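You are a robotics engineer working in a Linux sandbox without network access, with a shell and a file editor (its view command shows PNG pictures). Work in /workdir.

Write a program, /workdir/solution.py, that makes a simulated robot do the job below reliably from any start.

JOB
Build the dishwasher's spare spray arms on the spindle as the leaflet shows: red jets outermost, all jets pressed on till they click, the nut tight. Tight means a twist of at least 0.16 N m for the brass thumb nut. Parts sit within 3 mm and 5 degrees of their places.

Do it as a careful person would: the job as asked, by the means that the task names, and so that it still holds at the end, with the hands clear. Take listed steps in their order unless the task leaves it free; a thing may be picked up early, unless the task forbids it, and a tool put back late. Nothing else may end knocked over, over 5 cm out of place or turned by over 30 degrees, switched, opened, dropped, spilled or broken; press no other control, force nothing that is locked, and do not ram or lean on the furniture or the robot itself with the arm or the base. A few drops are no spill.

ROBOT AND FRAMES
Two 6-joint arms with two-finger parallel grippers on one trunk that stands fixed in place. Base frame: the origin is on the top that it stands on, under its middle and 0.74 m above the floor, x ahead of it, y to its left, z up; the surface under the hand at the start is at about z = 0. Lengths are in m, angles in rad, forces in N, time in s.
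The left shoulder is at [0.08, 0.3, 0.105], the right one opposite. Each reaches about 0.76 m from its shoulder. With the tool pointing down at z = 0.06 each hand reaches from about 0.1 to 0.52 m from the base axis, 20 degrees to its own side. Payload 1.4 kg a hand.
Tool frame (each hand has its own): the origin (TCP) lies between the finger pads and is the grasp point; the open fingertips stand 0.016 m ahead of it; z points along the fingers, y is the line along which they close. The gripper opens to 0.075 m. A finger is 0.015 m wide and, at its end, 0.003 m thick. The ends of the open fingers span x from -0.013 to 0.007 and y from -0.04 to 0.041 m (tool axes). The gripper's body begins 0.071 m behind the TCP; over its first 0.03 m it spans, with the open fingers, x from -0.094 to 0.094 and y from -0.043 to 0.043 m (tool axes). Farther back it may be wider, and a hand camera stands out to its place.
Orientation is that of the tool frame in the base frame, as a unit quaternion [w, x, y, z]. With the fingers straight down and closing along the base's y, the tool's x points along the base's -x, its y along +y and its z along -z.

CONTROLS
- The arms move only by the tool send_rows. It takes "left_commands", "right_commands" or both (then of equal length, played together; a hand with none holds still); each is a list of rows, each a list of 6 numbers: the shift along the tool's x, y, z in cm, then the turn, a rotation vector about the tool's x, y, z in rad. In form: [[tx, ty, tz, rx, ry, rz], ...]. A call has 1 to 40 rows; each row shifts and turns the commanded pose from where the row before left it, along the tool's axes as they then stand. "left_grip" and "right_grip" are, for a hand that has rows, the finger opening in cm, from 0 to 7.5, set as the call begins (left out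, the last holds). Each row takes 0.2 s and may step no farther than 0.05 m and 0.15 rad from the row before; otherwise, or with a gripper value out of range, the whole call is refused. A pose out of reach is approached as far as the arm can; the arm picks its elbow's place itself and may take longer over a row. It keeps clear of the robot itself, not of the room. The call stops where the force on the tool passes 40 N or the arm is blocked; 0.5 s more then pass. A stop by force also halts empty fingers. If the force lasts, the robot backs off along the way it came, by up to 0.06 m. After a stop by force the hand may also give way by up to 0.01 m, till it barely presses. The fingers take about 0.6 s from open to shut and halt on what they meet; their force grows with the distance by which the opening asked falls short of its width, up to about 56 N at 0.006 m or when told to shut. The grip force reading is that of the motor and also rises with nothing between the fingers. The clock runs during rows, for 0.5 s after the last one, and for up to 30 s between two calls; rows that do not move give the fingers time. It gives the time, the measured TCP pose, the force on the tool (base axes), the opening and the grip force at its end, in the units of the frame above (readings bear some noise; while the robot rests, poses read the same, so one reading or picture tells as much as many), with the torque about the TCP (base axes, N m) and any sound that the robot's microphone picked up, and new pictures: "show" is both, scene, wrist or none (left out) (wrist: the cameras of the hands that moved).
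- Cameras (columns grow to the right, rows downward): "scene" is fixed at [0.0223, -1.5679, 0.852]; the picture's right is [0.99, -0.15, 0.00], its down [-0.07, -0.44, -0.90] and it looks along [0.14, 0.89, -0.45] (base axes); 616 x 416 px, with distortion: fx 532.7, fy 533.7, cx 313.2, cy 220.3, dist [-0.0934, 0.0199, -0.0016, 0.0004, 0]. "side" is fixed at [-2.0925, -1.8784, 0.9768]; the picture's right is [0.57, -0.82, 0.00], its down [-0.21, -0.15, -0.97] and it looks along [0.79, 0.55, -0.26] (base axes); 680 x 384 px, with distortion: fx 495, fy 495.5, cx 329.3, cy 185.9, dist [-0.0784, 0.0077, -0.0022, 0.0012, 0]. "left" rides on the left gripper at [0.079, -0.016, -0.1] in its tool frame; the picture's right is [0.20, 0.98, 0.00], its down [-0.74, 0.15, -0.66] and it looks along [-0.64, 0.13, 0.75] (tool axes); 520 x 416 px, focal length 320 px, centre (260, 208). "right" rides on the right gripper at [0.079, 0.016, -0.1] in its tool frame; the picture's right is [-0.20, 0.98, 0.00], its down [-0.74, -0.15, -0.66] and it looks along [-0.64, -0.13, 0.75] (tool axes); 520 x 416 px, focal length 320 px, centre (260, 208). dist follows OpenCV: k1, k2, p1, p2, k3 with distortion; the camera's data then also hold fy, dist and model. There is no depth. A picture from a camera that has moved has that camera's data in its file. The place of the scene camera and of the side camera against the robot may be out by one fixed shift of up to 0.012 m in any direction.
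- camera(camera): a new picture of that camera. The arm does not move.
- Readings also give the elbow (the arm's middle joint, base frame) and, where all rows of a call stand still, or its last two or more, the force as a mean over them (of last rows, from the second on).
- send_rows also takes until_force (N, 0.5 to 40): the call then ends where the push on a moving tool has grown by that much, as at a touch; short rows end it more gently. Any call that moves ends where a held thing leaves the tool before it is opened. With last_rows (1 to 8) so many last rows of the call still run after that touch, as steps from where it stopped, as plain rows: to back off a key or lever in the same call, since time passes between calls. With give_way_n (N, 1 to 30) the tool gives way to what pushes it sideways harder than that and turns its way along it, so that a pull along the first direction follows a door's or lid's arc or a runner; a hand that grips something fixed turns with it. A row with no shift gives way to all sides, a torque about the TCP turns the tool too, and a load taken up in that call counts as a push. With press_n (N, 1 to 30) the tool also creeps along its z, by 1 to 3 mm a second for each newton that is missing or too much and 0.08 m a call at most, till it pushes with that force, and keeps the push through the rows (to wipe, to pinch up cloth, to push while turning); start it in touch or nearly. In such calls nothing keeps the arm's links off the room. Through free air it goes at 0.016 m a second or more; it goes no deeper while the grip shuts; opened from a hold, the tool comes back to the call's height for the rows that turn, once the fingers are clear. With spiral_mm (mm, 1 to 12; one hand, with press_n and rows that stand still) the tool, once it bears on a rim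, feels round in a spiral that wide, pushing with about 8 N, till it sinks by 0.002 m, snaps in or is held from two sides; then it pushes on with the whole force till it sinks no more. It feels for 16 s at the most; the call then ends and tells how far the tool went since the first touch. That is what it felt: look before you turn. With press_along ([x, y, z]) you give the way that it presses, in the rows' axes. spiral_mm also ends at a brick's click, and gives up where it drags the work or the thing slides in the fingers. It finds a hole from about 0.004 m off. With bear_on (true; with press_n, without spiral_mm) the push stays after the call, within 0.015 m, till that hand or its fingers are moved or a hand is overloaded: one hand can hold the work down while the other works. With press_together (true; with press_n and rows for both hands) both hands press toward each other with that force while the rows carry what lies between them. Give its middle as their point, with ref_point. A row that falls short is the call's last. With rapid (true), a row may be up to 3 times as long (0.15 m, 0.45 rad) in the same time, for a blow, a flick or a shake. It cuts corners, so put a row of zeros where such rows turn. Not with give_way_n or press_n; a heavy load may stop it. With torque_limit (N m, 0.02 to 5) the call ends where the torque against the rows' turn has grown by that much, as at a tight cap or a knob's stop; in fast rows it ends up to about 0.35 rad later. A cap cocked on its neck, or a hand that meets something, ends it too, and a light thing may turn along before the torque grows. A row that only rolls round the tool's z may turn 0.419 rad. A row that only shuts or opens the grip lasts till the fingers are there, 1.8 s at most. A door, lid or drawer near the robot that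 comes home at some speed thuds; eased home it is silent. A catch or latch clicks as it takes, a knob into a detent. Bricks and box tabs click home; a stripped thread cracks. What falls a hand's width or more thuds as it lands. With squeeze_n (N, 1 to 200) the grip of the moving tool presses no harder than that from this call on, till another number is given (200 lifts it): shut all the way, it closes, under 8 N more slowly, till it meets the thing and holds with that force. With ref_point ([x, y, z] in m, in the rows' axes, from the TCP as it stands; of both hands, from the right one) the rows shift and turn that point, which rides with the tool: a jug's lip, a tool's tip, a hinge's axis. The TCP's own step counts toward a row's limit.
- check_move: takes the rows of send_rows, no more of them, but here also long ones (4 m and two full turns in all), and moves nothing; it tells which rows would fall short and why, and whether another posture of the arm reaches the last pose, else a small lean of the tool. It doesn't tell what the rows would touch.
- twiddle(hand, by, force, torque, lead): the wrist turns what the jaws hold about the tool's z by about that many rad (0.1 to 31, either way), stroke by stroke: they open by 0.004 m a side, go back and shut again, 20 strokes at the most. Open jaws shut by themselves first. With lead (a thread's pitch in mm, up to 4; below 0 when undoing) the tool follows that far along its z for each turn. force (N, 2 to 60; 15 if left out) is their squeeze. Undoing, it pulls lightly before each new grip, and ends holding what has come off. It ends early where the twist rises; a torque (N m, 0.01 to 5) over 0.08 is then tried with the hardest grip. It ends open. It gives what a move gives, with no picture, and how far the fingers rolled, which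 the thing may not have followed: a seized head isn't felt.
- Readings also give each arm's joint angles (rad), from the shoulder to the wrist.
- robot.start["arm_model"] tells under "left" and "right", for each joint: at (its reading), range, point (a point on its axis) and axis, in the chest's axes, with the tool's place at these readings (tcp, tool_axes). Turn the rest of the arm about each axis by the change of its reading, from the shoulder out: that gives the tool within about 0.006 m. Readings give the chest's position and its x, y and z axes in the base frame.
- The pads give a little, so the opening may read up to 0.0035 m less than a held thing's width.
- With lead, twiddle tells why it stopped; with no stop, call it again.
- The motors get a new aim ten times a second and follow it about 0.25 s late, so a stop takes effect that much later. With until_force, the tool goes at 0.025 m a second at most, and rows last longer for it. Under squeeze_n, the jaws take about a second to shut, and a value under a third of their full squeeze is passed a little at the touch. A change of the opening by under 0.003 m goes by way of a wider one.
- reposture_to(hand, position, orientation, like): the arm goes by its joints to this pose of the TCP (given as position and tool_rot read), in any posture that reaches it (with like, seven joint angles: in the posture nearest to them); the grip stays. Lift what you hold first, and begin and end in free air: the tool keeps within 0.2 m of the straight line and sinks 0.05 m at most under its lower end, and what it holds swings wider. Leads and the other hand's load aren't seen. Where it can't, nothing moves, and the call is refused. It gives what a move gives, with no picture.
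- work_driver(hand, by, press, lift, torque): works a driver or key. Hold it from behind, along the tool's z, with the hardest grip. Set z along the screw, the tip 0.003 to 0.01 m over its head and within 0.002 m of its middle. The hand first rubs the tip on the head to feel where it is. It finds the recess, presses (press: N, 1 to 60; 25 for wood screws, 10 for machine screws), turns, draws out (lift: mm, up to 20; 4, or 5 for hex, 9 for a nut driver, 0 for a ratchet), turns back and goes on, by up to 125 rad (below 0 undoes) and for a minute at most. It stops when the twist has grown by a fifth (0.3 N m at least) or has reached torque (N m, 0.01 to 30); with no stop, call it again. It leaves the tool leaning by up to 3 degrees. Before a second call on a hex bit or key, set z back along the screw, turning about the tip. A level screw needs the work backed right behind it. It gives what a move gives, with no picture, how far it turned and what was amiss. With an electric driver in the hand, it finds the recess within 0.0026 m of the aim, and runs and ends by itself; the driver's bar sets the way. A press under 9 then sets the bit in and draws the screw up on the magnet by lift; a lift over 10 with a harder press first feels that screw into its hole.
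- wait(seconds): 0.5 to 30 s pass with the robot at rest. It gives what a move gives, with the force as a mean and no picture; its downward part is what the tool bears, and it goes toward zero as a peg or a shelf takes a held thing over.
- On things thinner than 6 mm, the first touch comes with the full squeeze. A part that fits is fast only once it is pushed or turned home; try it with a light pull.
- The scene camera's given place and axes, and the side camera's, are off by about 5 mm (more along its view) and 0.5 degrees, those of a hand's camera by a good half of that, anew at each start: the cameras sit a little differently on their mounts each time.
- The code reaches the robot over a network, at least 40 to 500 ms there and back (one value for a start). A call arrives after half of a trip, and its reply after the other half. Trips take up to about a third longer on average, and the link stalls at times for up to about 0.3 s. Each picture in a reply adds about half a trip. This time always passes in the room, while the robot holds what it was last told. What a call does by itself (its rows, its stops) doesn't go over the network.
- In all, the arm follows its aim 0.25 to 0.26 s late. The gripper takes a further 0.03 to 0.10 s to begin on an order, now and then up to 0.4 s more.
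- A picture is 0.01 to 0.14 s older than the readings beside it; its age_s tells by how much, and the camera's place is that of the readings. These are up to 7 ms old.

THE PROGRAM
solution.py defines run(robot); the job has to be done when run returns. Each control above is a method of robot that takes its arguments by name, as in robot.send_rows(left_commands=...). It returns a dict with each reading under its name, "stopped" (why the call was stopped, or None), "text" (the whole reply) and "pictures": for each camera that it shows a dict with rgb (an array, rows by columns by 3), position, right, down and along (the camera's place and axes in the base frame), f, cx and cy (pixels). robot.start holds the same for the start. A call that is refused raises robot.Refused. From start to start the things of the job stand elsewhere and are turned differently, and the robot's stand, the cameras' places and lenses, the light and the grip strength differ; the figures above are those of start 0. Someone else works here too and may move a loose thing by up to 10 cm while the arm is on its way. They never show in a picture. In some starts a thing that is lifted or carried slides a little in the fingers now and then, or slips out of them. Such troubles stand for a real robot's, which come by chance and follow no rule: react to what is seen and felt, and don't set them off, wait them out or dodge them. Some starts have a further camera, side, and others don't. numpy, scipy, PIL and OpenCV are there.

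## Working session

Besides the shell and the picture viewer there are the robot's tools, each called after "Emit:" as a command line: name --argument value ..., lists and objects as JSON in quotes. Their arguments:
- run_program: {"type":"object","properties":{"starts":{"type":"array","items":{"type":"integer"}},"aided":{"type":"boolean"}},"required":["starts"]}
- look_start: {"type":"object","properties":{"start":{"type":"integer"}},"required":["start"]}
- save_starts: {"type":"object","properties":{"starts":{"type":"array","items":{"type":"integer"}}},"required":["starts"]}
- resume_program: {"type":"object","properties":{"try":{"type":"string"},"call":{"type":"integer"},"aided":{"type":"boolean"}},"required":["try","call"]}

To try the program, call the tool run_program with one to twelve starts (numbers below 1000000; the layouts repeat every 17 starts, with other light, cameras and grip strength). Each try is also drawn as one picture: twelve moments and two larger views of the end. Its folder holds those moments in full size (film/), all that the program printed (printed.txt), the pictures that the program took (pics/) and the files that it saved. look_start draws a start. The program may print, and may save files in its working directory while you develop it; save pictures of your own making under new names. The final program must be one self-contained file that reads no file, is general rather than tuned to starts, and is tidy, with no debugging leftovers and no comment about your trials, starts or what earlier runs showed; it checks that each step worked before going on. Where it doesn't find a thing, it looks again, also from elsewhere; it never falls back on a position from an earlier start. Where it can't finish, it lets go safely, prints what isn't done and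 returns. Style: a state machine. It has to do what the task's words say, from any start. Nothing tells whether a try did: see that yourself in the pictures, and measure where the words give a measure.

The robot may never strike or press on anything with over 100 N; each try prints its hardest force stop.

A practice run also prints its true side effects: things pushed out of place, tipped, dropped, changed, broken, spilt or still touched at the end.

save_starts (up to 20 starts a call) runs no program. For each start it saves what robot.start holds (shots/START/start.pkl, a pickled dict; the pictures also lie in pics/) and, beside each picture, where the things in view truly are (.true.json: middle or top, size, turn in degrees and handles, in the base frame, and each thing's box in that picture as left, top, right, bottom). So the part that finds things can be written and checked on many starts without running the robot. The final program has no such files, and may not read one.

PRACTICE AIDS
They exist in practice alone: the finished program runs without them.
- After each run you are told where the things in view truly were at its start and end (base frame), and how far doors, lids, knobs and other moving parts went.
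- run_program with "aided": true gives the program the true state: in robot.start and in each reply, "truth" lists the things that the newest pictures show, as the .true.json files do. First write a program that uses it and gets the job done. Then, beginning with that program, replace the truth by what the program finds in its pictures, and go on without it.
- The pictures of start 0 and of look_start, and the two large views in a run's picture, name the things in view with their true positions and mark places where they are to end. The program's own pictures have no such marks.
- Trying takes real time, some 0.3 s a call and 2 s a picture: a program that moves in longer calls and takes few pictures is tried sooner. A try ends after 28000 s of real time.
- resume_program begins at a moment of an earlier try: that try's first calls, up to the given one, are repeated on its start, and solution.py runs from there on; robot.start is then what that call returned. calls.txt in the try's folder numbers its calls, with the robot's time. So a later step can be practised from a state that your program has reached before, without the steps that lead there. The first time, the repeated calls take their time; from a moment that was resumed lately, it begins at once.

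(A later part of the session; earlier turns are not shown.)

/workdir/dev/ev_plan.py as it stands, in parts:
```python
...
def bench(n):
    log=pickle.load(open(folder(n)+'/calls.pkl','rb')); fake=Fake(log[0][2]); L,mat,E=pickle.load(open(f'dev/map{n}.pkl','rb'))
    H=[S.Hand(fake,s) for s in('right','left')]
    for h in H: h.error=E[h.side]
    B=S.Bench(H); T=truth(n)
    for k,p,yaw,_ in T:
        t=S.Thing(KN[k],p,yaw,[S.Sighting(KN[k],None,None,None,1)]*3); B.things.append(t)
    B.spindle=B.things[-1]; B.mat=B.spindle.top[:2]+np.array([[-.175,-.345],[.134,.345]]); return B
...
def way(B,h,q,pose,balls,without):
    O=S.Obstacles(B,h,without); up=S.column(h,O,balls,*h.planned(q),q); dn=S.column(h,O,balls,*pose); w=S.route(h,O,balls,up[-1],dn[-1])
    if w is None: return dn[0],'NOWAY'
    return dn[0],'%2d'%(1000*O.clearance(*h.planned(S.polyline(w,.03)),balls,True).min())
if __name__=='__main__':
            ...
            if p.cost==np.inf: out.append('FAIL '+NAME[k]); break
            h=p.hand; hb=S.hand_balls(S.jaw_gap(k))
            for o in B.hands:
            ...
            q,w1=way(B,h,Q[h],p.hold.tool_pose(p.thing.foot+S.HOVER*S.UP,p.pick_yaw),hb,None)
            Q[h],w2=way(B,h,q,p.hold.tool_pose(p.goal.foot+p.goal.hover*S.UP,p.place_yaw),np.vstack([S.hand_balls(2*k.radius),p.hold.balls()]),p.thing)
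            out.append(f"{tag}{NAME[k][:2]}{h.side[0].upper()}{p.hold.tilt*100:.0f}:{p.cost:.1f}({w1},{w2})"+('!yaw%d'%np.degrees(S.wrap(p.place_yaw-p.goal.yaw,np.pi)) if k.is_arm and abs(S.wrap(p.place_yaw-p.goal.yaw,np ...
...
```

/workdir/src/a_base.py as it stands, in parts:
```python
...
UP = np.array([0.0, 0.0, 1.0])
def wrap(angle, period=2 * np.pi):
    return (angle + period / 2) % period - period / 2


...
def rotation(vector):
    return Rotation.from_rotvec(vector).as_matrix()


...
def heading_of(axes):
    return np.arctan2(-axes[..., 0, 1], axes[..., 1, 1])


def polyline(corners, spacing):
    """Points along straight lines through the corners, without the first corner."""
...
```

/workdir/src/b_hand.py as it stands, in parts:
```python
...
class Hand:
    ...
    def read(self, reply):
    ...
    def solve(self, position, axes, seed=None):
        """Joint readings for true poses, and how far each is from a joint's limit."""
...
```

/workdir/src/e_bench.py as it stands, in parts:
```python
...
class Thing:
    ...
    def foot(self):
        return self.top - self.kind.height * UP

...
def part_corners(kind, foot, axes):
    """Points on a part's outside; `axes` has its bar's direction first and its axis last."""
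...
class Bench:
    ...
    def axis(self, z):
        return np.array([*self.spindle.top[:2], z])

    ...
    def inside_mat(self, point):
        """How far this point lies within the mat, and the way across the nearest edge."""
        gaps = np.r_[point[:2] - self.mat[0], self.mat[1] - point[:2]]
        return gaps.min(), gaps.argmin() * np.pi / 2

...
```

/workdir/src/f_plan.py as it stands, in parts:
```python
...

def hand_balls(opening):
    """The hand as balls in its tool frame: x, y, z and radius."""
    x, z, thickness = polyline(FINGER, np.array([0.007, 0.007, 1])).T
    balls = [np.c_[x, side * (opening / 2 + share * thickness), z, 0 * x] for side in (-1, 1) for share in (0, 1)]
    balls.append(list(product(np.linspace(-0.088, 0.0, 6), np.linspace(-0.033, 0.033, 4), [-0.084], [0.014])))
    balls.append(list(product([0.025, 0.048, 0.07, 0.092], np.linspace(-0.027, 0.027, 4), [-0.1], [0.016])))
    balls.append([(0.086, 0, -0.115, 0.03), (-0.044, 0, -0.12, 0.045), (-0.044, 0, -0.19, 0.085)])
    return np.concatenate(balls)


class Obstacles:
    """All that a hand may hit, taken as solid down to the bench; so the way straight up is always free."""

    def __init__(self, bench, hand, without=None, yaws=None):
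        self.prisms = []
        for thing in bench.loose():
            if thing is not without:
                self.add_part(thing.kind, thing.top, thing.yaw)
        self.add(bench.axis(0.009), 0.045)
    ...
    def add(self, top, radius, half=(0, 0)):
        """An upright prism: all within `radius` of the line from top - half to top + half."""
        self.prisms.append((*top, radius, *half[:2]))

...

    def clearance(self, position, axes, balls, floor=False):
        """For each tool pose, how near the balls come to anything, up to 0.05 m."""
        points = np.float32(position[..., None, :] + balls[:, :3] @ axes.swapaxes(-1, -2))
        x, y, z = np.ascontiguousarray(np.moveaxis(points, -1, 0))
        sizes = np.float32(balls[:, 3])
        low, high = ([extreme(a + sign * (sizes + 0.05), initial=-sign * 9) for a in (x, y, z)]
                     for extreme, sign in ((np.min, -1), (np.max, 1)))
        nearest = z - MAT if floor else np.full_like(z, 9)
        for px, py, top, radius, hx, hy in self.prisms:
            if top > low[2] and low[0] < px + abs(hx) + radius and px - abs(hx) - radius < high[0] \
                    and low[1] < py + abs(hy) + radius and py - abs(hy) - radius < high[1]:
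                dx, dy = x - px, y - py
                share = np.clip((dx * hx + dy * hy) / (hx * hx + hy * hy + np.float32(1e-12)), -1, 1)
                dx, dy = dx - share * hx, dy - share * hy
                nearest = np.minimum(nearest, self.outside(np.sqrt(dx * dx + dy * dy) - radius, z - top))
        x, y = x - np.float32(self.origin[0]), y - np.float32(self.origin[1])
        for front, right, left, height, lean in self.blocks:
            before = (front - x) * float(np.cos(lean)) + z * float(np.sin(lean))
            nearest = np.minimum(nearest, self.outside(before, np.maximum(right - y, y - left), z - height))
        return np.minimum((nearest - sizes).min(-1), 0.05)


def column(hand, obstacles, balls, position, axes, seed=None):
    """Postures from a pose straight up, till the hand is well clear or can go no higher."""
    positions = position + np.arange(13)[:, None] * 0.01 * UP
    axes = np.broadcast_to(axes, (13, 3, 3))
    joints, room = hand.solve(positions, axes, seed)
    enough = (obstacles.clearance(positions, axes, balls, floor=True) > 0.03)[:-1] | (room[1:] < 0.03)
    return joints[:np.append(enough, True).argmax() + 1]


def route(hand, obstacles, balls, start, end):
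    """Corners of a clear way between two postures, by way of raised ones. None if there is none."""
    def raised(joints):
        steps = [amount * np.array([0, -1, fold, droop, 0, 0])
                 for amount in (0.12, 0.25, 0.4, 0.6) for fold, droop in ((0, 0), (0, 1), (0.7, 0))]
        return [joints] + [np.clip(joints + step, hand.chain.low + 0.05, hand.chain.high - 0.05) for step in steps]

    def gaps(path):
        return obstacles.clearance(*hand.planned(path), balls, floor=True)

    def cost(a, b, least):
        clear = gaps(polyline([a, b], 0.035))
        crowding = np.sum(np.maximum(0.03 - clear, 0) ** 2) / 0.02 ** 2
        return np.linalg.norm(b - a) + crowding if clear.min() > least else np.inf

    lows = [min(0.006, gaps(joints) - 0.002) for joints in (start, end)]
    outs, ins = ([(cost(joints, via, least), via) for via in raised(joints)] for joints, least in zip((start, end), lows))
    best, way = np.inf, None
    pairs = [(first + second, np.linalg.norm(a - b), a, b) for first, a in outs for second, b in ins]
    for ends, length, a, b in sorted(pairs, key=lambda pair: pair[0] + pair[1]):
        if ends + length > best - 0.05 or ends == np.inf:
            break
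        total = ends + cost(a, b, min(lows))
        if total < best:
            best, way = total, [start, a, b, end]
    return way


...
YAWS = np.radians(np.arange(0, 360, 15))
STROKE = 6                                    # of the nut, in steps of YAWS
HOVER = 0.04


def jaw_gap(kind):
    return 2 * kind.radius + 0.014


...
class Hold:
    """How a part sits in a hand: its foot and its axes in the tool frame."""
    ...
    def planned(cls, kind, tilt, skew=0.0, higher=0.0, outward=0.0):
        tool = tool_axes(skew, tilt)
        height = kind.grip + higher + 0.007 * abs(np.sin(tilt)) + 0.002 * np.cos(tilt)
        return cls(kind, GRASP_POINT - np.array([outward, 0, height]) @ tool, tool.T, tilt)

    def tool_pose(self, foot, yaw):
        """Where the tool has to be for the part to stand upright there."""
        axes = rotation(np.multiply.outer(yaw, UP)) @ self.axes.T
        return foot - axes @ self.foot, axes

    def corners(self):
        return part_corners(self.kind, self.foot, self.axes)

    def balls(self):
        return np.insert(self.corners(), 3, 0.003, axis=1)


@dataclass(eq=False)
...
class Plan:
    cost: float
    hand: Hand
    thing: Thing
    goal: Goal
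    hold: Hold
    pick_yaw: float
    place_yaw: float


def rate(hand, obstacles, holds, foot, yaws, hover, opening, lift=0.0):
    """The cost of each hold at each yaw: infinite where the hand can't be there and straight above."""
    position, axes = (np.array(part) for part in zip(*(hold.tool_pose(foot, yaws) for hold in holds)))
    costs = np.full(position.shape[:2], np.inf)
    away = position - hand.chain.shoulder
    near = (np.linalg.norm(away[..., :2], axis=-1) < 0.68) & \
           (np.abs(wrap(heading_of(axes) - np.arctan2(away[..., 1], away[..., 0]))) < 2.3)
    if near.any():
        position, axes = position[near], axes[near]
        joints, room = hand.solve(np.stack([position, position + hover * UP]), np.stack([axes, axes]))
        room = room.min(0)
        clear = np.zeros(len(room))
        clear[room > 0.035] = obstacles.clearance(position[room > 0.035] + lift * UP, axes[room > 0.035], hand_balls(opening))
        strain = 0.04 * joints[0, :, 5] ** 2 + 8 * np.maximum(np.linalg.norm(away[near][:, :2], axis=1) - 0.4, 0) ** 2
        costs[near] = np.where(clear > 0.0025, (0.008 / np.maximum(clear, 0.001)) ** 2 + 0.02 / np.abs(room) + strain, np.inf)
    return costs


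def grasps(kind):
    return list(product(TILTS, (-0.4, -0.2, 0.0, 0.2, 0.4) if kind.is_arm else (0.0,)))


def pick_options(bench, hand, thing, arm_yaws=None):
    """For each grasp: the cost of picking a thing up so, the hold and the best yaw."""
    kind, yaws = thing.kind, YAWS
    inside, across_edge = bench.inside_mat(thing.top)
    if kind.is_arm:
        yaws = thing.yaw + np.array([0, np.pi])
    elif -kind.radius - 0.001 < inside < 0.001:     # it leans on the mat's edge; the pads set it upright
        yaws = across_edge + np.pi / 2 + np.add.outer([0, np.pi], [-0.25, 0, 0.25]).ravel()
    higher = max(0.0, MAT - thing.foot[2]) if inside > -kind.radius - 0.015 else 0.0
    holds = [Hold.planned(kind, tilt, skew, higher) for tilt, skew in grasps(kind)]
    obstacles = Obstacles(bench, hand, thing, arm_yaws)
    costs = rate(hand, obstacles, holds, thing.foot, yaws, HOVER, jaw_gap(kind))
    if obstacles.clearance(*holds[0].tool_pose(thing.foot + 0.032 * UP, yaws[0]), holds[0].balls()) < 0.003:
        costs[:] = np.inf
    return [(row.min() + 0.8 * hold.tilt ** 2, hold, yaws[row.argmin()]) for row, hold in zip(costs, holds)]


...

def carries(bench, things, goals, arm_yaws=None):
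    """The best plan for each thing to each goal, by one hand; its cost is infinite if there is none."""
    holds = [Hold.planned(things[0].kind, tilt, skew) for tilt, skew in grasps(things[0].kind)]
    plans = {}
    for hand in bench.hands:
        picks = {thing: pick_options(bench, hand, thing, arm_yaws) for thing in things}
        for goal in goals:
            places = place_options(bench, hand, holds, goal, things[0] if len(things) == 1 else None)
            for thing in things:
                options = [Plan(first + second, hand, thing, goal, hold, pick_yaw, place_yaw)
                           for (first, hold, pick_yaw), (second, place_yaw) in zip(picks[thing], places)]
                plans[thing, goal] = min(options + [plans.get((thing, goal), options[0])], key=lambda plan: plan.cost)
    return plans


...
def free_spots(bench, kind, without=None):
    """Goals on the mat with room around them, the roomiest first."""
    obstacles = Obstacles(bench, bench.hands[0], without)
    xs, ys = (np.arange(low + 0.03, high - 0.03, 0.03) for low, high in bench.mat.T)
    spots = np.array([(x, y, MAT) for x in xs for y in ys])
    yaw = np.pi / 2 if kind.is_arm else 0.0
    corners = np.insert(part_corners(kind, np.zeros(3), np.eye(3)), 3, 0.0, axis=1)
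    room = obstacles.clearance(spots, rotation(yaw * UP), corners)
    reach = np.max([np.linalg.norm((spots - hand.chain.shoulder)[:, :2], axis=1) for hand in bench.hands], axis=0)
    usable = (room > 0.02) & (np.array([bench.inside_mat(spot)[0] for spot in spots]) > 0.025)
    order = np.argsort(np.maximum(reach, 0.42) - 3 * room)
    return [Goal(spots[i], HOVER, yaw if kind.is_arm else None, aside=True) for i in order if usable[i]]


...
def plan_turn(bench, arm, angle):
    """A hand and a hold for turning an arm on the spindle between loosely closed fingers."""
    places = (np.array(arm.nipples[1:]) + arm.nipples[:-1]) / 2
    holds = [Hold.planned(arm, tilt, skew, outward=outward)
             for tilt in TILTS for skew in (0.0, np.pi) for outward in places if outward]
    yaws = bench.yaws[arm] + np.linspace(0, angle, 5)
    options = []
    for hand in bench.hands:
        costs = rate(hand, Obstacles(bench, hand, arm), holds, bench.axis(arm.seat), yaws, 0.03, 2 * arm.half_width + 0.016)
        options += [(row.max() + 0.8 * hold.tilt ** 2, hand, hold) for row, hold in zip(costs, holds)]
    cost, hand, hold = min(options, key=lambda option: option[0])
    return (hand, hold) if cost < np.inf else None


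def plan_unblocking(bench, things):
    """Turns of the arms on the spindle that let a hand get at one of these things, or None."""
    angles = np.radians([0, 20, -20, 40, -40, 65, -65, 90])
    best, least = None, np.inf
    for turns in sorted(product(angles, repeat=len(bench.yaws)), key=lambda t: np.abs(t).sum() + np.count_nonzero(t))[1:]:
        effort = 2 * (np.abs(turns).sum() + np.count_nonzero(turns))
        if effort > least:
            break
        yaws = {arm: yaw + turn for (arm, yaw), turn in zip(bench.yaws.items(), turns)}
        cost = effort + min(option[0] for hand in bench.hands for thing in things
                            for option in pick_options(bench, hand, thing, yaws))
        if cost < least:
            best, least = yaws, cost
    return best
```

View /tmp/m.png

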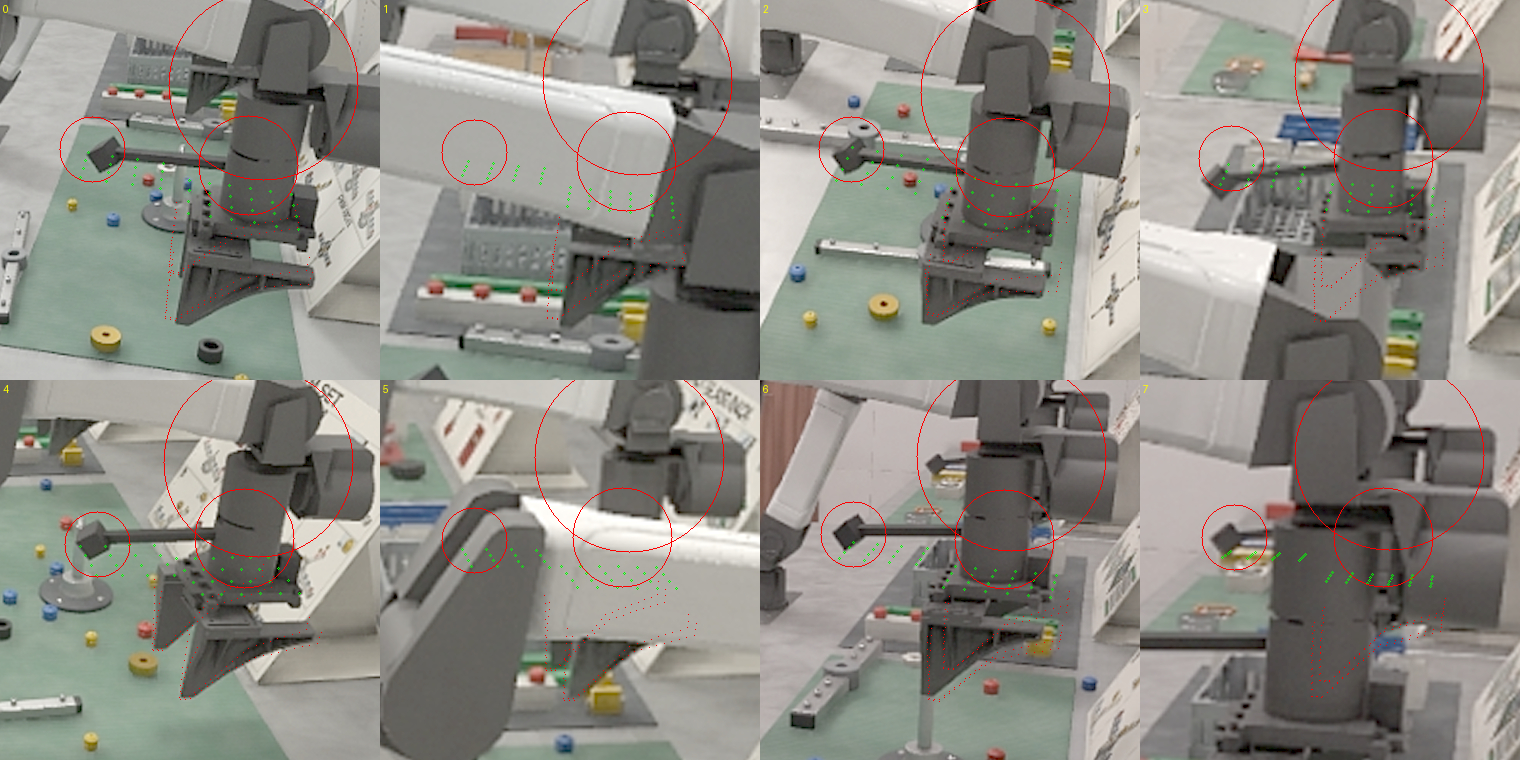

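```bash
cd /workdir; python3 - <<'E'
s=open('src/f_plan.py').read()
a=s.index("def hand_balls(opening):"); b=s.index("class Obstacles:")
s=s[:a]+'''class Body:
    """A hand, and the part in it, as balls."""
    WRIST = np.array([(-0.105, 0, -0.165), (-0.044, 0, -0.19), (-0.044, 0, -0.24)])   # tool frame, at no roll

    def __init__(self, hand, opening, hold=None):
        x, z, thickness = polyline(FINGER, np.array([0.007, 0.007, 1])).T
        balls = [np.c_[x, side * (opening / 2 + share * thickness), z, 0 * x] for side in (-1, 1) for share in (0, 1)]
        balls.append(list(product(np.linspace(-0.082, -0.006, 6), np.linspace(-0.03, 0.03, 4), [-0.084], [0.014])))
        camera = hand.mount[0] - 0.015 * hand.mount[1][:, 2]
        balls.append(np.insert(np.linspace([-0.01, 0, -0.12], camera, 9), 3, 0.009, axis=1))
        balls.append([(*camera, 0.021), (-0.044, 0, -0.11, 0.036), (-0.044, 0, -0.15, 0.036)])
        if hold is not None:
            balls.append(np.insert(hold.corners(), 3, 0.003, axis=1))
        balls = np.concatenate(balls)
        self.hand, self.centres, self.sizes = hand, balls[:, :3], np.r_[balls[:, 3], [0.043] * len(self.WRIST)]

    def at(self, joints):
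        pieces = []
        for centres, angles in ((self.centres, joints), (self.WRIST, joints * [1, 1, 1, 1, 1, 0])):
            position, axes = self.hand.planned(angles)
            pieces.append(position[..., None, :] + centres @ axes.swapaxes(-1, -2))
        return np.concatenate(pieces, -2), self.sizes


'''+s[b:]
s=s.replace('''    def clearance(self, position, axes, balls, floor=False):
        """For each tool pose, how near the balls come to anything, up to 0.05 m."""
        points = np.float32(position[..., None, :] + balls[:, :3] @ axes.swapaxes(-1, -2))
        x, y, z = np.ascontiguousarray(np.moveaxis(points, -1, 0))
        sizes = np.float32(balls[:, 3])
''','''    def clearance(self, centres, sizes, floor=False, lift=0.0):
        """For each set of balls, how near they come to anything, up to 0.05 m."""
        x, y, z = np.ascontiguousarray(np.moveaxis(centres + lift * UP, -1, 0), np.float32)
        sizes = np.float32(sizes)
''')
s=s.replace('''def column(hand, obstacles, balls, position, axes, seed=None):''','''def column(body, obstacles, position, axes, seed=None):''')
s=s.replace('''    positions = position + np.arange(13)[:, None] * 0.01 * UP
    axes = np.broadcast_to(axes, (13, 3, 3))
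    joints, room = hand.solve(positions, axes, seed)
    enough = (obstacles.clearance(positions, axes, balls, floor=True) > 0.03)''','''    joints, room = body.hand.solve(position + np.arange(13)[:, None] * 0.01 * UP, np.broadcast_to(axes, (13, 3, 3)), seed)
    enough = (obstacles.clearance(*body.at(joints), floor=True) > 0.03)''')
s=s.replace("def route(hand, obstacles, balls, start, end):","def route(body, obstacles, start, end):")
s=s.replace('''None if there is none."""
    def raised''','''None if there is none."""
    chain = body.hand.chain

    def raised''').replace("hand.chain.low + 0.05, hand.chain.high - 0.05","chain.low + 0.05, chain.high - 0.05")
s=s.replace("obstacles.clearance(*hand.planned(path), balls, floor=True)","obstacles.clearance(*body.at(path), floor=True)")
s=s.replace('''def jaw_gap(kind):
    return 2 * kind.radius + 0.014
''','''ROOMY, SNUG = 0.014, 0.008                    # how much wider than a part the fingers open
''').replace("HOVER = 0.04\n\n\nROOMY","HOVER = 0.04\nROOMY")
s=s.replace('''
    def balls(self):
        return np.insert(self.corners(), 3, 0.003, axis=1)
''','')
s=s.replace('''    hold: Hold
    pick_yaw: float
''','''    hold: Hold
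    opening: float
    pick_yaw: float
''')
a=s.index("def rate("); b=s.index("def grasps(")
s=s[:a]+'''def postures(hand, holds, foot, yaws, hover):
    """For each hold at each yaw: the joints, and a cost that is infinite where the hand can't be there and above."""
    position, axes = (np.array(part) for part in zip(*(hold.tool_pose(foot, yaws) for hold in holds)))
    joints, costs = np.zeros(position.shape[:2] + (6,)), np.full(position.shape[:2], np.inf)
    away = position - hand.chain.shoulder
    distance = np.linalg.norm(away[..., :2], axis=-1)
    near = (distance < 0.68) & (np.abs(wrap(heading_of(axes) - np.arctan2(away[..., 1], away[..., 0]))) < 2.3)
    if near.any():
        both, room = hand.solve(np.stack([position[near], position[near] + hover * UP]), np.stack([axes[near]] * 2))
        joints[near], room = both[0], room.min(0)
        strain = 0.04 * both[0, :, 5] ** 2 + 8 * np.maximum(distance[near] - 0.4, 0) ** 2
        costs[near] = np.where(room > 0.035, 0.02 / np.maximum(room, 0.035) + strain, np.inf)
    return joints, costs


def with_crowding(joints, costs, body, obstacles, lift=0.0):
    """These costs, raised where the hand comes near something and infinite where it would touch."""
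    costs, reached = costs.copy(), costs < np.inf
    clear = obstacles.clearance(*body.at(joints[reached]), lift=lift)
    costs[reached] += np.where(clear > 0.0025, (0.008 / np.maximum(clear, 0.0025)) ** 2, np.inf)
    return costs


'''+s[b:]
a=s.index("def pick_options("); b=s.index("def carries(")
s=s[:a]+'''class Picks:
    """The ways in which one hand could pick one thing up."""

    def __init__(self, bench, hand, thing):
        self.bench, self.hand, self.thing = bench, hand, thing
        kind, self.yaws = thing.kind, YAWS
        inside, across_edge = bench.inside_mat(thing.top)
        if kind.is_arm:
            self.yaws = thing.yaw + np.array([0, np.pi])
        elif -kind.radius - 0.001 < inside < 0.001:     # it leans on the mat's edge; the pads set it upright
            self.yaws = across_edge + np.pi / 2 + np.add.outer([0, np.pi], [-0.25, 0, 0.25]).ravel()
        higher = max(0.0, MAT - thing.foot[2]) if inside > -kind.radius - 0.015 else 0.0
        self.styles = [(0.0, higher, ROOMY), (1.0, higher, SNUG)]
        if not kind.is_jet and kind is not RING:
            self.styles.append((1.0, 0.011 - kind.grip, ROOMY))
        self.holds = {higher: [Hold.planned(kind, tilt, skew, higher) for tilt, skew in grasps(kind)]
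                      for _, higher, _ in self.styles}
        self.postures = {higher: postures(hand, holds, thing.foot, self.yaws, HOVER) for higher, holds in self.holds.items()}

    def options(self, arm_yaws=None):
        """For each grasp the best way: its cost, the hold, the opening and the yaw."""
        thing, obstacles = self.thing, Obstacles(self.bench, self.hand, self.thing, arm_yaws)
        covered = obstacles.clearance(part_corners(thing.kind, thing.foot, rotation(thing.yaw * UP)), 0.006, lift=0.036) < 0
        options = []
        for extra, higher, gap in self.styles:
            opening = 2 * thing.kind.radius + gap
            costs = with_crowding(*self.postures[higher], Body(self.hand, opening), obstacles) + (np.inf if covered else extra)
            options.append([(row.min() + 0.8 * hold.tilt ** 2, hold, opening, self.yaws[row.argmin()])
                            for row, hold in zip(costs, self.holds[higher])])
        return [min(styles, key=lambda option: option[0]) for styles in zip(*options)]


def place_options(bench, hand, holds, goal, without=None):
    """For each hold: the cost of bringing the part to a goal so, and the best yaw."""
    kind = holds[0].kind
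    yaws = YAWS + (goal.yaw or 0.0)
    costs = with_crowding(*postures(hand, holds, goal.foot, yaws, goal.hover), Body(hand, 2 * kind.radius + ROOMY),
                          Obstacles(bench, hand, without), 0.0 if goal.aside else 0.008)
    if goal.yaw is not None:
        astray = np.abs(wrap(YAWS, np.pi))
        costs = costs + np.where(astray < 0.01, 0, np.inf if goal.aside else 3 + 2 * astray)
    if kind is NUT and not goal.aside:
        costs = np.max([np.roll(costs, step, axis=1) for step in range(STROKE + 1)], axis=0)
    return [(row.min(), yaws[row.argmin()]) for row in costs]


'''+s[b:]
s=s.replace("def carries(bench, things, goals, arm_yaws=None):","def carries(bench, things, goals):").replace("{thing: pick_options(bench, hand, thing, arm_yaws) for thing in things}","{thing: Picks(bench, hand, thing).options() for thing in things}")
s=s.replace("""hold, pick_yaw, place_yaw)
                           for (first, hold, pick_yaw), (second""","""*pick, place_yaw)
                           for (first, *pick), (second""")
s=s.replace('''    corners = np.insert(part_corners(kind, np.zeros(3), np.eye(3)), 3, 0.0, axis=1)
    room = obstacles.clearance(spots, rotation(yaw * UP), corners)
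''','''    room = obstacles.clearance(part_corners(kind, spots[:, None], rotation(yaw * UP)), 0.0)
''')
s=s.replace('''        costs = rate(hand, Obstacles(bench, hand, arm), holds, bench.axis(arm.seat), yaws, 0.03, 2 * arm.half_width + 0.016)
''','''        costs = with_crowding(*postures(hand, holds, bench.axis(arm.seat), yaws, 0.03),
                              Body(hand, 2 * arm.half_width + ROOMY), Obstacles(bench, hand, arm))
''')
s=s.replace('''    best, least = None, np.inf
    for turns''','''    picks = [Picks(bench, hand, thing) for hand in bench.hands for thing in things]
    best, least = None, np.inf
    for turns''').replace('''min(option[0] for hand in bench.hands for thing in things
                            for option in pick_options(bench, hand, thing, yaws))''','''min(option[0] for ways in picks for option in ways.options(yaws))''')
open('src/f_plan.py','w').write(s)
s=open('dev/ev_plan.py').read()
s=s.replace("up=S.column(h,O,balls,*h.planned(q),q); dn=S.column(h,O,balls,*pose); w=S.route(h,O,balls,up[-1],dn[-1])","up=S.column(balls,O,*h.planned(q),q); dn=S.column(balls,O,*pose); w=S.route(balls,O,up[-1],dn[-1])").replace("O.clearance(*h.planned(S.polyline(w,.03)),balls,True)","O.clearance(*balls.at(S.polyline(w,.03)),True)").replace("hb=S.hand_balls(S.jaw_gap(k))","hb=S.Body(h,p.opening)").replace("np.vstack([S.hand_balls(2*k.radius),p.hold.balls()])","S.Body(h,2*k.radius,p.hold)").replace("""({w1},{w2})\"""","""\"+(f"({w1},{w2})" if 'NOWAY' in (w1,w2) or min(int(w1),int(w2))<15 else '')""")
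open('dev/ev_plan.py','w').write(s)
E
python3 dev/ev_plan.py 0 2 4 6 8 10 12 14 16 > /tmp/o1 2>&1 & python3 dev/ev_plan.py 1 3 5 7 9 11 13 15 > /tmp/o2 2>&1; wait; cat /tmp/o1 /tmp/o2
```

```text
0 25s riL45:0.9 wiR15:0.5 blL15:0.6 blL30:0.6 blR30:0.8 blR30:0.9 reR30:0.8 reL15:0.9 buR30:0.7 thR15:0.5 yeR30:0.8 yeR15:0.8 yeR30:0.8 yeR0:1.2(16,14) TURN(inf)[(-20, True)] nuR15:0.6 | fix [True, True]
2 35s riL30:0.8 wiL60:0.8 blL30:0.7 blL0:1.2 TURN(inf)[(19, True)] blL15:0.8 TURN(inf)[(65, True)] blL60:1.4 reL45:0.8 reL15:0.8 buR45:0.9 thL30:0.4 yeR45:0.8 yeL15:1.4 TURN(inf)[(-19, False), (-20, True)] yeL60:1.2 yeL60:1.3 nuR60:0.8 | fix [True, True]
4 36s riL45:0.9 wiL30:0.4 blL15:0.7 blL15:0.8 blR60:1.6 TURN(inf)[(-40, True)] blL60:1.6 reR30:0.6 reL30:0.7 TURN(inf)[(19, True)] buL30:0.8 thR45:0.7 yeR30:0.8 yeL45:1.0 yeR0:1.9 TURN(inf)[(-20, True)] yeL60:7.0 nuR45:0.7 | fix [True, True]
6 14s riR45:0.9 wiR30:0.4 blR0:0.7 blR0:0.7 blR30:0.7 blR60:1.2 reR30:0.7 reR15:0.8 buR45:1.1 thR15:0.4 yeR30:0.7 yeR30:0.7 yeR15:0.8 yeR30:0.8 nuR45:0.8 | fix [True, True]
8 22s riR45:1.0 wiR30:0.4 blR30:0.8 blR15:0.8 blR15:0.8 blR30:0.8 reL45:0.8 TURN(inf)[(20, True)] reR15:0.9 buR45:0.8 thR30:0.5 yeR30:0.7 yeR15:0.8 yeR30:0.8 yeR45:1.0 nuR45:0.7 | fix [True, True]
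10 38s riR30:0.9 wiR30:0.4 blR30:0.8 blR45:0.9 blR15:1.1 TURN(inf)[(-20, True)] blR0:0.8 reR15:0.8 reL45:0.9 buR15:1.1 TURN(inf)[(40, True)] thR15:0.5 yeR30:0.7 yeR15:0.8 TURN(inf)[(-20, True)] yeR15:0.9 TURN(inf)[(-65, True)] yeR60:1.4 nuR30:0.5 | fix [False, True]
12 33s riL45:0.9 wiL15:0.5 blL15:0.6 blL60:0.9 TURN(inf)[(19, True)] blL0:0.8 blL60:1.0 reL15:0.7 reL30:0.7 buL45:1.0 TURN(inf)[(-19, True)] thL30:0.9 yeL30:0.8 yeL15:0.9 yeL0:1.2 yeL60:1.4 nuL45:0.8 | fix [True, True]
14 26s riL60:1.3 wiR30:0.5 blR15:0.7 blL30:0.7 blL30:0.7 blR60:1.5 reL30:0.7 reR15:0.7 buR30:0.7 TURN(inf)[(90, True)] thR60:3.3 yeR30:0.8 yeR15:0.8 yeR45:0.9 yeR60:2.1 nuR30:0.6 | fix [True, True]
16 25s riL30:1.1 wiL15:0.7 blL15:0.7 blR30:0.7 blL15:0.7 blL0:1.0 reL15:0.6 reR15:0.9 buR45:0.8 thL30:0.5 yeR45:0.8 yeL30:0.8 yeL45:1.1 TURN(inf)[(19, True)] yeL60:2.1 nuL15:0.6 | fix [True, True]
1 23s riR15:0.9 wiR15:0.4 blR15:0.8 blR60:1.0 blR60:1.2 TURN(inf)[(20, True)] blR15:0.7 reR15:0.7 reR45:1.0 buR45:0.9 thR15:0.4 yeR30:0.7 yeR15:0.7 yeR60:5.4 TURN(inf)[(20, True)] yeR15:1.2(31,13) nuR15:0.5 | fix [True, True]
3 34s riL60:1.0 wiR30:0.4 blR15:0.6 blL15:0.6 blR0:1.0(17,NOWAY) TURN(inf)[(-20, True)] blR15:0.8 reL30:0.7 reR45:0.9 buR30:0.7 thR15:0.5 yeR30:0.8 yeR30:0.8 yeR0:1.2 TURN(inf)[(-20, True)] yeR30:1.3 TURN(inf)[(-20, True)] nuR15:1.1 | fix [True, True]
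5 54s riR30:0.8 wiL60:1.3 blR30:0.7 blL30:0.8 blL45:1.0 TURN(inf)[(-40, True)] blR0:2.3 reR30:0.6 reL45:1.1 buR45:1.0 thR30:0.5 yeR30:0.7 TURN(inf)[(-20, True)] yeR15:0.9 TURN(inf)[(20, True)] RELAYyeR0:3.1 yeR45:0.9 TURN(inf)[(-20, False)] RELAYyeR0:5.1 yeR45:1.0 nuR30:0.5 | fix [False, True]
7 29s riL30:0.8 wiL30:0.4 blL15:0.6 blL30:0.7 blL0:0.8 blL60:1.0 reL0:0.7 TURN(inf)[(-19, True)] reL45:0.8 buL15:1.3 thR45:0.6 yeR30:0.9 yeR45:1.0 yeL60:1.8 TURN(inf)[(-40, True)] yeR60:2.9 nuR45:0.7 | fix [True, True]
9 32s riL45:0.9 wiR45:0.5 blR30:0.8 blL45:0.9 blR45:1.1 blL30:1.3 reR30:0.9 TURN(inf)[(-20, True)] reL60:2.2 buR30:0.9 thR45:0.5 yeR30:0.8 yeR15:0.9 yeR45:1.0 TURN(inf)[(20, True)] yeR60:1.1 TURN(inf)[(20, True)] nuL60:5.0 | fix [True, True]
11 20s riR30:0.8 wiR30:0.5 blR15:1.0 blR45:1.1 blR60:1.2 TURN(inf)[(20, True)] blR0:1.0 reR30:0.7 reR30:0.8 buR60:1.0 thR30:0.5 yeR30:0.7 yeR30:0.8 yeR15:1.0 yeR60:2.5 nuR30:0.6 | fix [True, True]
13 31s riL60:1.4 wiL30:0.5 blL30:0.7 blL30:0.7 blL15:0.8 blL0:1.0 reL15:0.7 TURN(inf)[(-19, True)] reR0:1.3 buR15:0.7 thR15:0.5 yeR30:0.8 yeR15:0.8 yeR15:0.9 yeR60:1.3 TURN(inf)[(-20, True)] nuR60:6.4 | fix [True, True]
15 22s riL30:0.8 wiL30:0.6 blL15:0.7 blL15:0.7 blL45:0.8 blL0:0.9 reL0:0.8 reL45:0.9 buL30:0.7 thR45:0.7 yeL30:0.8 yeL0:1.5 yeL15:3.4 FAIL yellow nuR45:0.8 | fix [True, True]
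```

```bash
cd /workdir; ls runs; for r in 019 021; do f=$(ls -d runs/${r}_*); echo == $f; sed -n '/^def thread/,$p' $f/solution.py | tail -n +7 | cut -c1-260; head -c 3000 $f/printed.txt; done; grep -h -m3 -A0 "snap" runs/01[5-7]*/printed.txt | cut -c1-300
```

```text
002_start1
003_start9
004_start9
005_start9
006_start9
007_start16
007_start4
007_start9
008_start16
008_start9
009_start16
009_start9
010_start9
011_start9
012_start9
013_start9
014_start4
014_start9
015_start9
016_start9
017_start9
018_start9
019_start9
020_start9
021_start9
022_start9
023_start0
023_start1
023_start10
023_start11
023_start2
023_start3
023_start4
023_start5
023_start6
023_start7
023_start8
023_start9
024_start12
024_start13
024_start14
024_start15
024_start16
== runs/019_start9
def tr(A,name):
    c=A.cam('t'); print('    truth',[(t['centre'],t['yaw'],t['tilt']) for t in c['truth'] if t['name'] in name],c.get('heard') or '')
def turn(A,z,h0,h1,t,step=0.1,**kw):
    n=int(np.ceil(abs(h1-h0)/step)); Q=[]; q=A.qc
    for h in np.linspace(h0,h1,n+1)[1:]:
        q,m=A.ik(*held(A,[*SP,z],h,t),q); Q.append(q+A.bias)
        if m<0.02: print('margin',h,m)
    d=A.send(Q+[Q[-1]],**kw); print('      nut at',np.round(1000*(A.p+A.R@A.off-[*SP,0]),1),'heading lag',np.round(rv(A.R@ori(h1,t).T),3))
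def run(robot):
    R=Arm(robot,'right',9,ST); A=R; A.off=np.array([0.0017,0,0.021]); A.bias=np.array([0.004,-0.0126,0.0007,-0.0086,-0.0053,-0.0039])
    names=['brass thumb nut','thin rinse arm','wide wash arm']; h0,h1,t=1.3,-0.1,0.25
    try:
        resync(R); p,Ro=held(A,[*SP,0.118],h0,t); A.settle(p,Ro,ztol=.003,n=2); p0,R0=A.true(A.qc)
        for k in (8,14,20,26):
            d=A.go(p0-[0,0,0.001*k],R0,step=0.0025,tag='down'); print('      nut at',np.round(1000*(A.p+A.R@A.off-[*SP,0]),1)); tr(A,names)
        z=0.118-0.026
        turn(A,z,h0,h1,t,tag='turn'); tr(A,names)
        for k in range(6):
            z=(A.p+A.R@A.off)[2]
            A.go(*A.true(A.ik(*held(A,[*SP,z],h1,t))[0]+A.bias)); A.grip(4.4,tag='open'); tr(A,names)
            turn(A,z,h1,h0,t,step=0.14,tag='back'); A.grip(0,5,tag='shut')
            turn(A,z-0.005,h0,h1,t,tag='turn'); tr(A,names)
    finally: dump()
    [-1.   0.5 -3.3]
    [-0.2  0.5 -1.1]
settle 1 err [-0.2  0.5 -1.1] [-0.   0.1  0.2] bias [  1. -17.  -7.  -3.  -2.  -1.] t 471.5
down r t=473.1 p [387.4968 -64.2165 133.5697] lag [  2. -24.  17. -25.  -2.  -0.] F [7.5 4.7 4.8] T [-0.08  0.05 -0.01] w 0.0307 stop None 
      nut at [ -0.4  -0.7 112.8]
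    truth [([0.389, -0.06, 0.051], -91.0, 0), ([0.389, -0.06, 0.09], 180.0, 0), ([0.388, -0.057, 0.119], -102.0, 1)] 
down r t=474.8 p [387.1495 -64.0254 133.321 ] lag [  1. -15.  27. -33.  -2.  -0.] F [6.8 4.6 6.3] T [-0.07  0.03  0.04] w 0.0307 stop None 
      nut at [ -0.5  -0.3 112.6]
    truth [([0.389, -0.06, 0.051], -91.0, 0), ([0.389, -0.06, 0.09], 180.0, 0), ([0.388, -0.057, 0.119], -102.0, 0)] 
down r t=476.5 p [386.471  -63.2997 132.9127] lag [ -0.   0.  26. -32.  -2.  -0.] F [5.1 3.4 8.1] T [-0.03  0.01  0.02] w 0.0307 stop None 
      nut at [ -1.    0.6 112.2]
    truth [([0.389, -0.06, 0.051], -91.0, 0), ([0.389, -0.06, 0.09], 180.0, 0), ([0.388, -0.057, 0.119], -102.0, 1)] 
down r t=478.1 p [386.2506 -63.1313 132.4667] lag [ -0.   9.  35. -39.  -2.   0.] F [4.6 3.3 9.2] T [-0.04  0.    0.01] w 0.0307 stop None 
      nut at [ -1.    0.9 111.8]
    truth [([0.389, -0.06, 0.051], -91.0, 0), ([0.389, -0.06, 0.09], 180.0, 0), ([0.388, -0.057, 0.119], -102.0, 2)] 
turn r t=482.3 p [384.1306 -60.4324 127.8198] lag [ -3.  25. -12.   3.  -6.  33.] F [-4.8 -2.6 -0.1] T [-0.59 -0.03  0.14] w 0.0307 stop None 
      nut at [ -0.2  -0.2 107.2] heading lag [ 0.011 -0.038  0.038]
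    truth [([0.389, -0.06, 0.051], -91.0, 0), ([0.389, -0.06, 0.09], 180.0, 0), ([0.389, -0.06, 0.114], -179.0, 0)] 
open r t=485.5 p [385.5976 -59.7038 132.2865] lag [ -1.   7. -27.  18.  -5.  13.] F [-3.8 -2.2 -3.1] T [-0.02 -0.07  0.04] w 0.0437 stop None 
    truth [([0.389, -0.06, 0.051], -91.0, 0), ([0.389, -0.06, 0.09], 180.0, 0), ([0.389, -0.06, 0.114], 179.0, 0)] 
back r t=488.8 p [386.4203 -60.8174 131.6554] lag [ -7.   3. -23.  16. -10. -17.] F [-3.6 -1.8 -4.5] T [ 0.   -0.07 -0.09] w 0.0437 stop None 
      nut at [ -0.9   2.9 110.9] heading lag [ 0.006 -0.021 -0.008]
shut r t=490.7 p [389.7037 -61.9057 132.1461] lag [ -3.   3. -22.  21. -13.  -5.] F [-4.5 -1.4  0.3] T [-0.02 -0.17 -0.04] w 0.0302 stop None 
turn r t=494.5 p [388.6371 -61.3367 131.0174] lag [  2.  19. -31.  32.  -8.  32.] F [-2.8 -2.7  0.7] T [-0.35  0.02  0.09] w 0.0302 stop None 
      nut at [  4.4  -1.1 110.4] heading lag [ 0.011 -0.043  0.03 ]
    truth [([0.389, -0.06, 0.051], -91.0, 0), ([0.389, -0.06, 0.09], 180.0, 0), ([0.389, -0.06, 0.114], 101.0, 0)] 
open r t=497.5 p [385.7966 -61.1006 136.0812] lag [ -0.   8. -26.  16.  -9.  12.] F [-4.2 -3.3 -4.4] T [-0.05 -0.07  0.07] w 0.044 stop None 
    truth [([0.389, -0.06, 0.051], -91.0, 0), ([0.389, -0.06, 0.09], 180.0, 0), ([0.389, -0.06, 0.114], 100.0, 0)] 
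back r t=500.8 p [387.6903 -62.07   135.4841] lag [ -3.   5. -25.  19.  -8. -19.] F [-5.3 -2.5 -3.1] T [-0.03 -0.07 -0.04] w 0.044 stop None 
      nut at [  0.4   1.7 114.8] h== runs/021_start9
def tr(A,name):
    c=A.cam('t'); print('    truth',[(t['centre'][2],t['yaw'],t['tilt']) for t in c['truth'] if t['name'] in name],c.get('heard') or '')
def path(A,P,h0,h1,t,step):
    n=int(np.ceil(abs(h1-h0)/step)); Q=[]; q=A.qc
    for h in np.linspace(h0,h1,n+1)[1:]:
        q,m=A.ik(*held(A,P,h,t),q); Q.append(q)
    return Q
def heading(A): return np.arctan2(-A.R[0,1],A.R[1,1])
def where(A): return A.p+A.R@A.off
def run(robot):
    R=Arm(robot,'right',9,ST); A=R; A.off=np.array([0.0017,0,0.021])
    names=['brass thumb nut','thin rinse arm','wide wash arm']; h0,h1,t=1.45,-0.25,0.25
    try:
        resync(R); z=0.1045; corr=np.zeros(3); h=heading(A)
        for k in range(20):
            P=np.array([*SP,z]); A.send([A.qc]*3+path(A,P+corr,h,h0,t,0.14),grip=4.6); at=where(A); corr+=0.4*(P-at)
            a=heading(A); Q=path(A,P,h0,h1,t,0.12)
            d=A.send([A.qc]*5+Q,grip=0,squeeze_n=12,torque_limit=0.1); h=heading(A); z-=0.00125*(a-h)/6.283
            print(k,'t',d['clock'],'start',np.round(1000*(at-P),1),'end',np.round(1000*(where(A)-P),1),'turn',round(np.degrees(a-h)),'T',A.T,'lag',np.round(1000*(A.qc-A.q)),d['stopped']); tr(A,names)
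            if A.d['stopped']: print(A.d['text']); break
    finally: dump()
0 t 564.9 start [ 1.5 -1.2  2.2] end [-1.1  1.1  1.8] turn 95 T [-0.02  0.03  0.07] lag [  2.  22. -27.  25.  17.  33.] None
    truth [(0.051, -91.0, 0), (0.09, 180.0, 0), (0.112, -28.0, 0)] 
1 t 576.5 start [-0.4  0.3 -0.8] end [1.3 0.5 1.7] turn 94 T [ 0.04 -0.03  0.11] lag [ 0.  9. -6. 12.  1. 16.] None
    truth [(0.051, -91.0, 0), (0.09, 180.0, 0), (0.112, -119.0, 0)] 
2 t 587.9 start [-0.5 -0.  -3.1] end [-0.1  0.9 -1.1] turn 93 T [0.11 0.01 0.09] lag [  1.   5. -11.  15.   9.  34.] None
    truth [(0.051, -91.0, 0), (0.09, 180.0, 0), (0.111, 151.0, 0)] 
3 t 599.0 start [0.5 0.8 0.1] end [ 1.   0.3 -0.4] turn 94 T [-0.01 -0.05  0.09] lag [  2.  11. -19.  22.   8.  22.] None
    truth [(0.051, -91.0, 0), (0.09, 180.0, 0), (0.111, 56.0, 0)] 
4 t 610.1 start [-0.3  1.5  0.1] end [1.5 0.7 2.2] turn 93 T [0.11 0.01 0.09] lag [ 1.  6. -1. 10.  6. 35.] None
    truth [(0.051, -91.0, 0), (0.09, 180.0, 0), (0.111, -39.0, 0)] 
5 t 621.3 start [-0.8  1.4 -2.3] end [ 1.2  0.7 -0.4] turn 94 T [-0.02  0.01  0.08] lag [ -0.   9. -15.  21.   2.  26.] None
    truth [(0.051, -91.0, 0), (0.09, 180.0, 0), (0.11, -135.0, 0)] 
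6 t 632.8 start [0.2 1.7 1.4] end [1.6 0.1 1.3] turn 94 T [-0.07 -0.01  0.11] lag [-0.  5. -2.  9. -1. 19.] None
    truth [(0.051, -91.0, 0), (0.09, 180.0, 0), (0.11, 128.0, 0)] 
7 t 644.0 start [-0.4  2.2 -0.3] end [1.9 0.6 0.1] turn 93 T [-0.09  0.03  0.11] lag [-1.  1. -2. 12. -2. 32.] None
    truth [(0.051, -91.0, 0), (0.09, 180.0, 0), (0.11, 32.0, 0)] 
8 t 655.3 start [-0.1  2.  -1.5] end [ 2.3  0.9 -0.5] turn 93 T [ 0.04 -0.03  0.07] lag [-1.  2. -6. 18. -2. 33.] None
    truth [(0.051, -91.0, 0), (0.09, 180.0, 0), (0.109, -63.0, 0)] 
9 t 666.4 start [ 0.2  2.7 -1.3] end [ 2.3  0.7 -1.4] turn 94 T [-0.07  0.01  0.09] lag [-3. -1. -4. 15. -7. 29.] None
    truth [(0.051, -91.0, 0), (0.09, 180.0, 0), (0.109, -160.0, 0)] 
10 t 677.4 start [-0.2  2.2  0.1] end [ 1.6  1.  -0. ] turn 93 T [-0.03  0.03  0.1 ] lag [-2.  3. -5. 14. -1. 32.] None
    truth [(0.051, -91.0, 0), (0.09, 180.0, 0), (0.109, 104.0, 0)] 
11 t 688.7 start [-1.   3.1  0.6] end [1.8 1.  0.6] turn 94 T [0.   0.03 0.08] lag [-4. -3.  6.  5. -8. 28.] None
    truth [(0.051, -91.0, 0), (0.09, 180.0, 0), (0.108, 5.0, 0)] 
12 t 699.7 start [-1.1  1.9 -0.6] end [2.3 0.7 0.1] turn 94 T [0.07 0.03 0.09] lag [-3. -6.  8.  5. -7. 29.] None
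    truth [(0.051, -91.0, 0), (0.09, 180.0, 0), (0.108, -89.0, 0)] 
13 t 710.8 start [-1.1  1.6 -0.9] end [ 0.6  0.7 -1. ] turn 94 T [ 0.11 -0.03  0.08] lag [ -2. -13.  15.  -5.   0.  29.] None
    truth [(0.051, -91.0, 0), (0.09, 180.0, 0), (0.108, 178.0, 0)] 
14 t 722.7 start [-0.   2.2  0.1] end [ 0.9  1.  -0. ] turn 94 T [ 0.01 -0.01  0.06] lag [-4. -8. 10. -1. -6. 27.] None
    truth [(0.051, -91.0, 0), (0.09, 180.0, 0), (0.107, 83.0, 0)] 
15 t 733.7 start [-0.7  1.3 -0.6] end [ 0.7  0.8 -0.6] turn 94 T [0.   0.05 0.12] lag [ -3. -12.  16.  -6.  -4.  27.] None
    truth [(0.051, -91.0, 0), (0.09, 180.0, 0), (0.107, -14.0, 0)] 
16 t 744.8press4 l t=252.8 p [385.2762  -2.7465  73.912 ] lag [ -1.  -8.  22. -32.  -1.  -3.] F [ 6.3 -5.6  5.4] T [ 0.    0.03 -0.02] w 0.0167 stop None {'heard': 'snap'}
--
      jet at [  5.5   0.8 -11.2] [ 2.6 -1.8 10.7] snap [([0.401, 0.033, 0.061], 4)]
```

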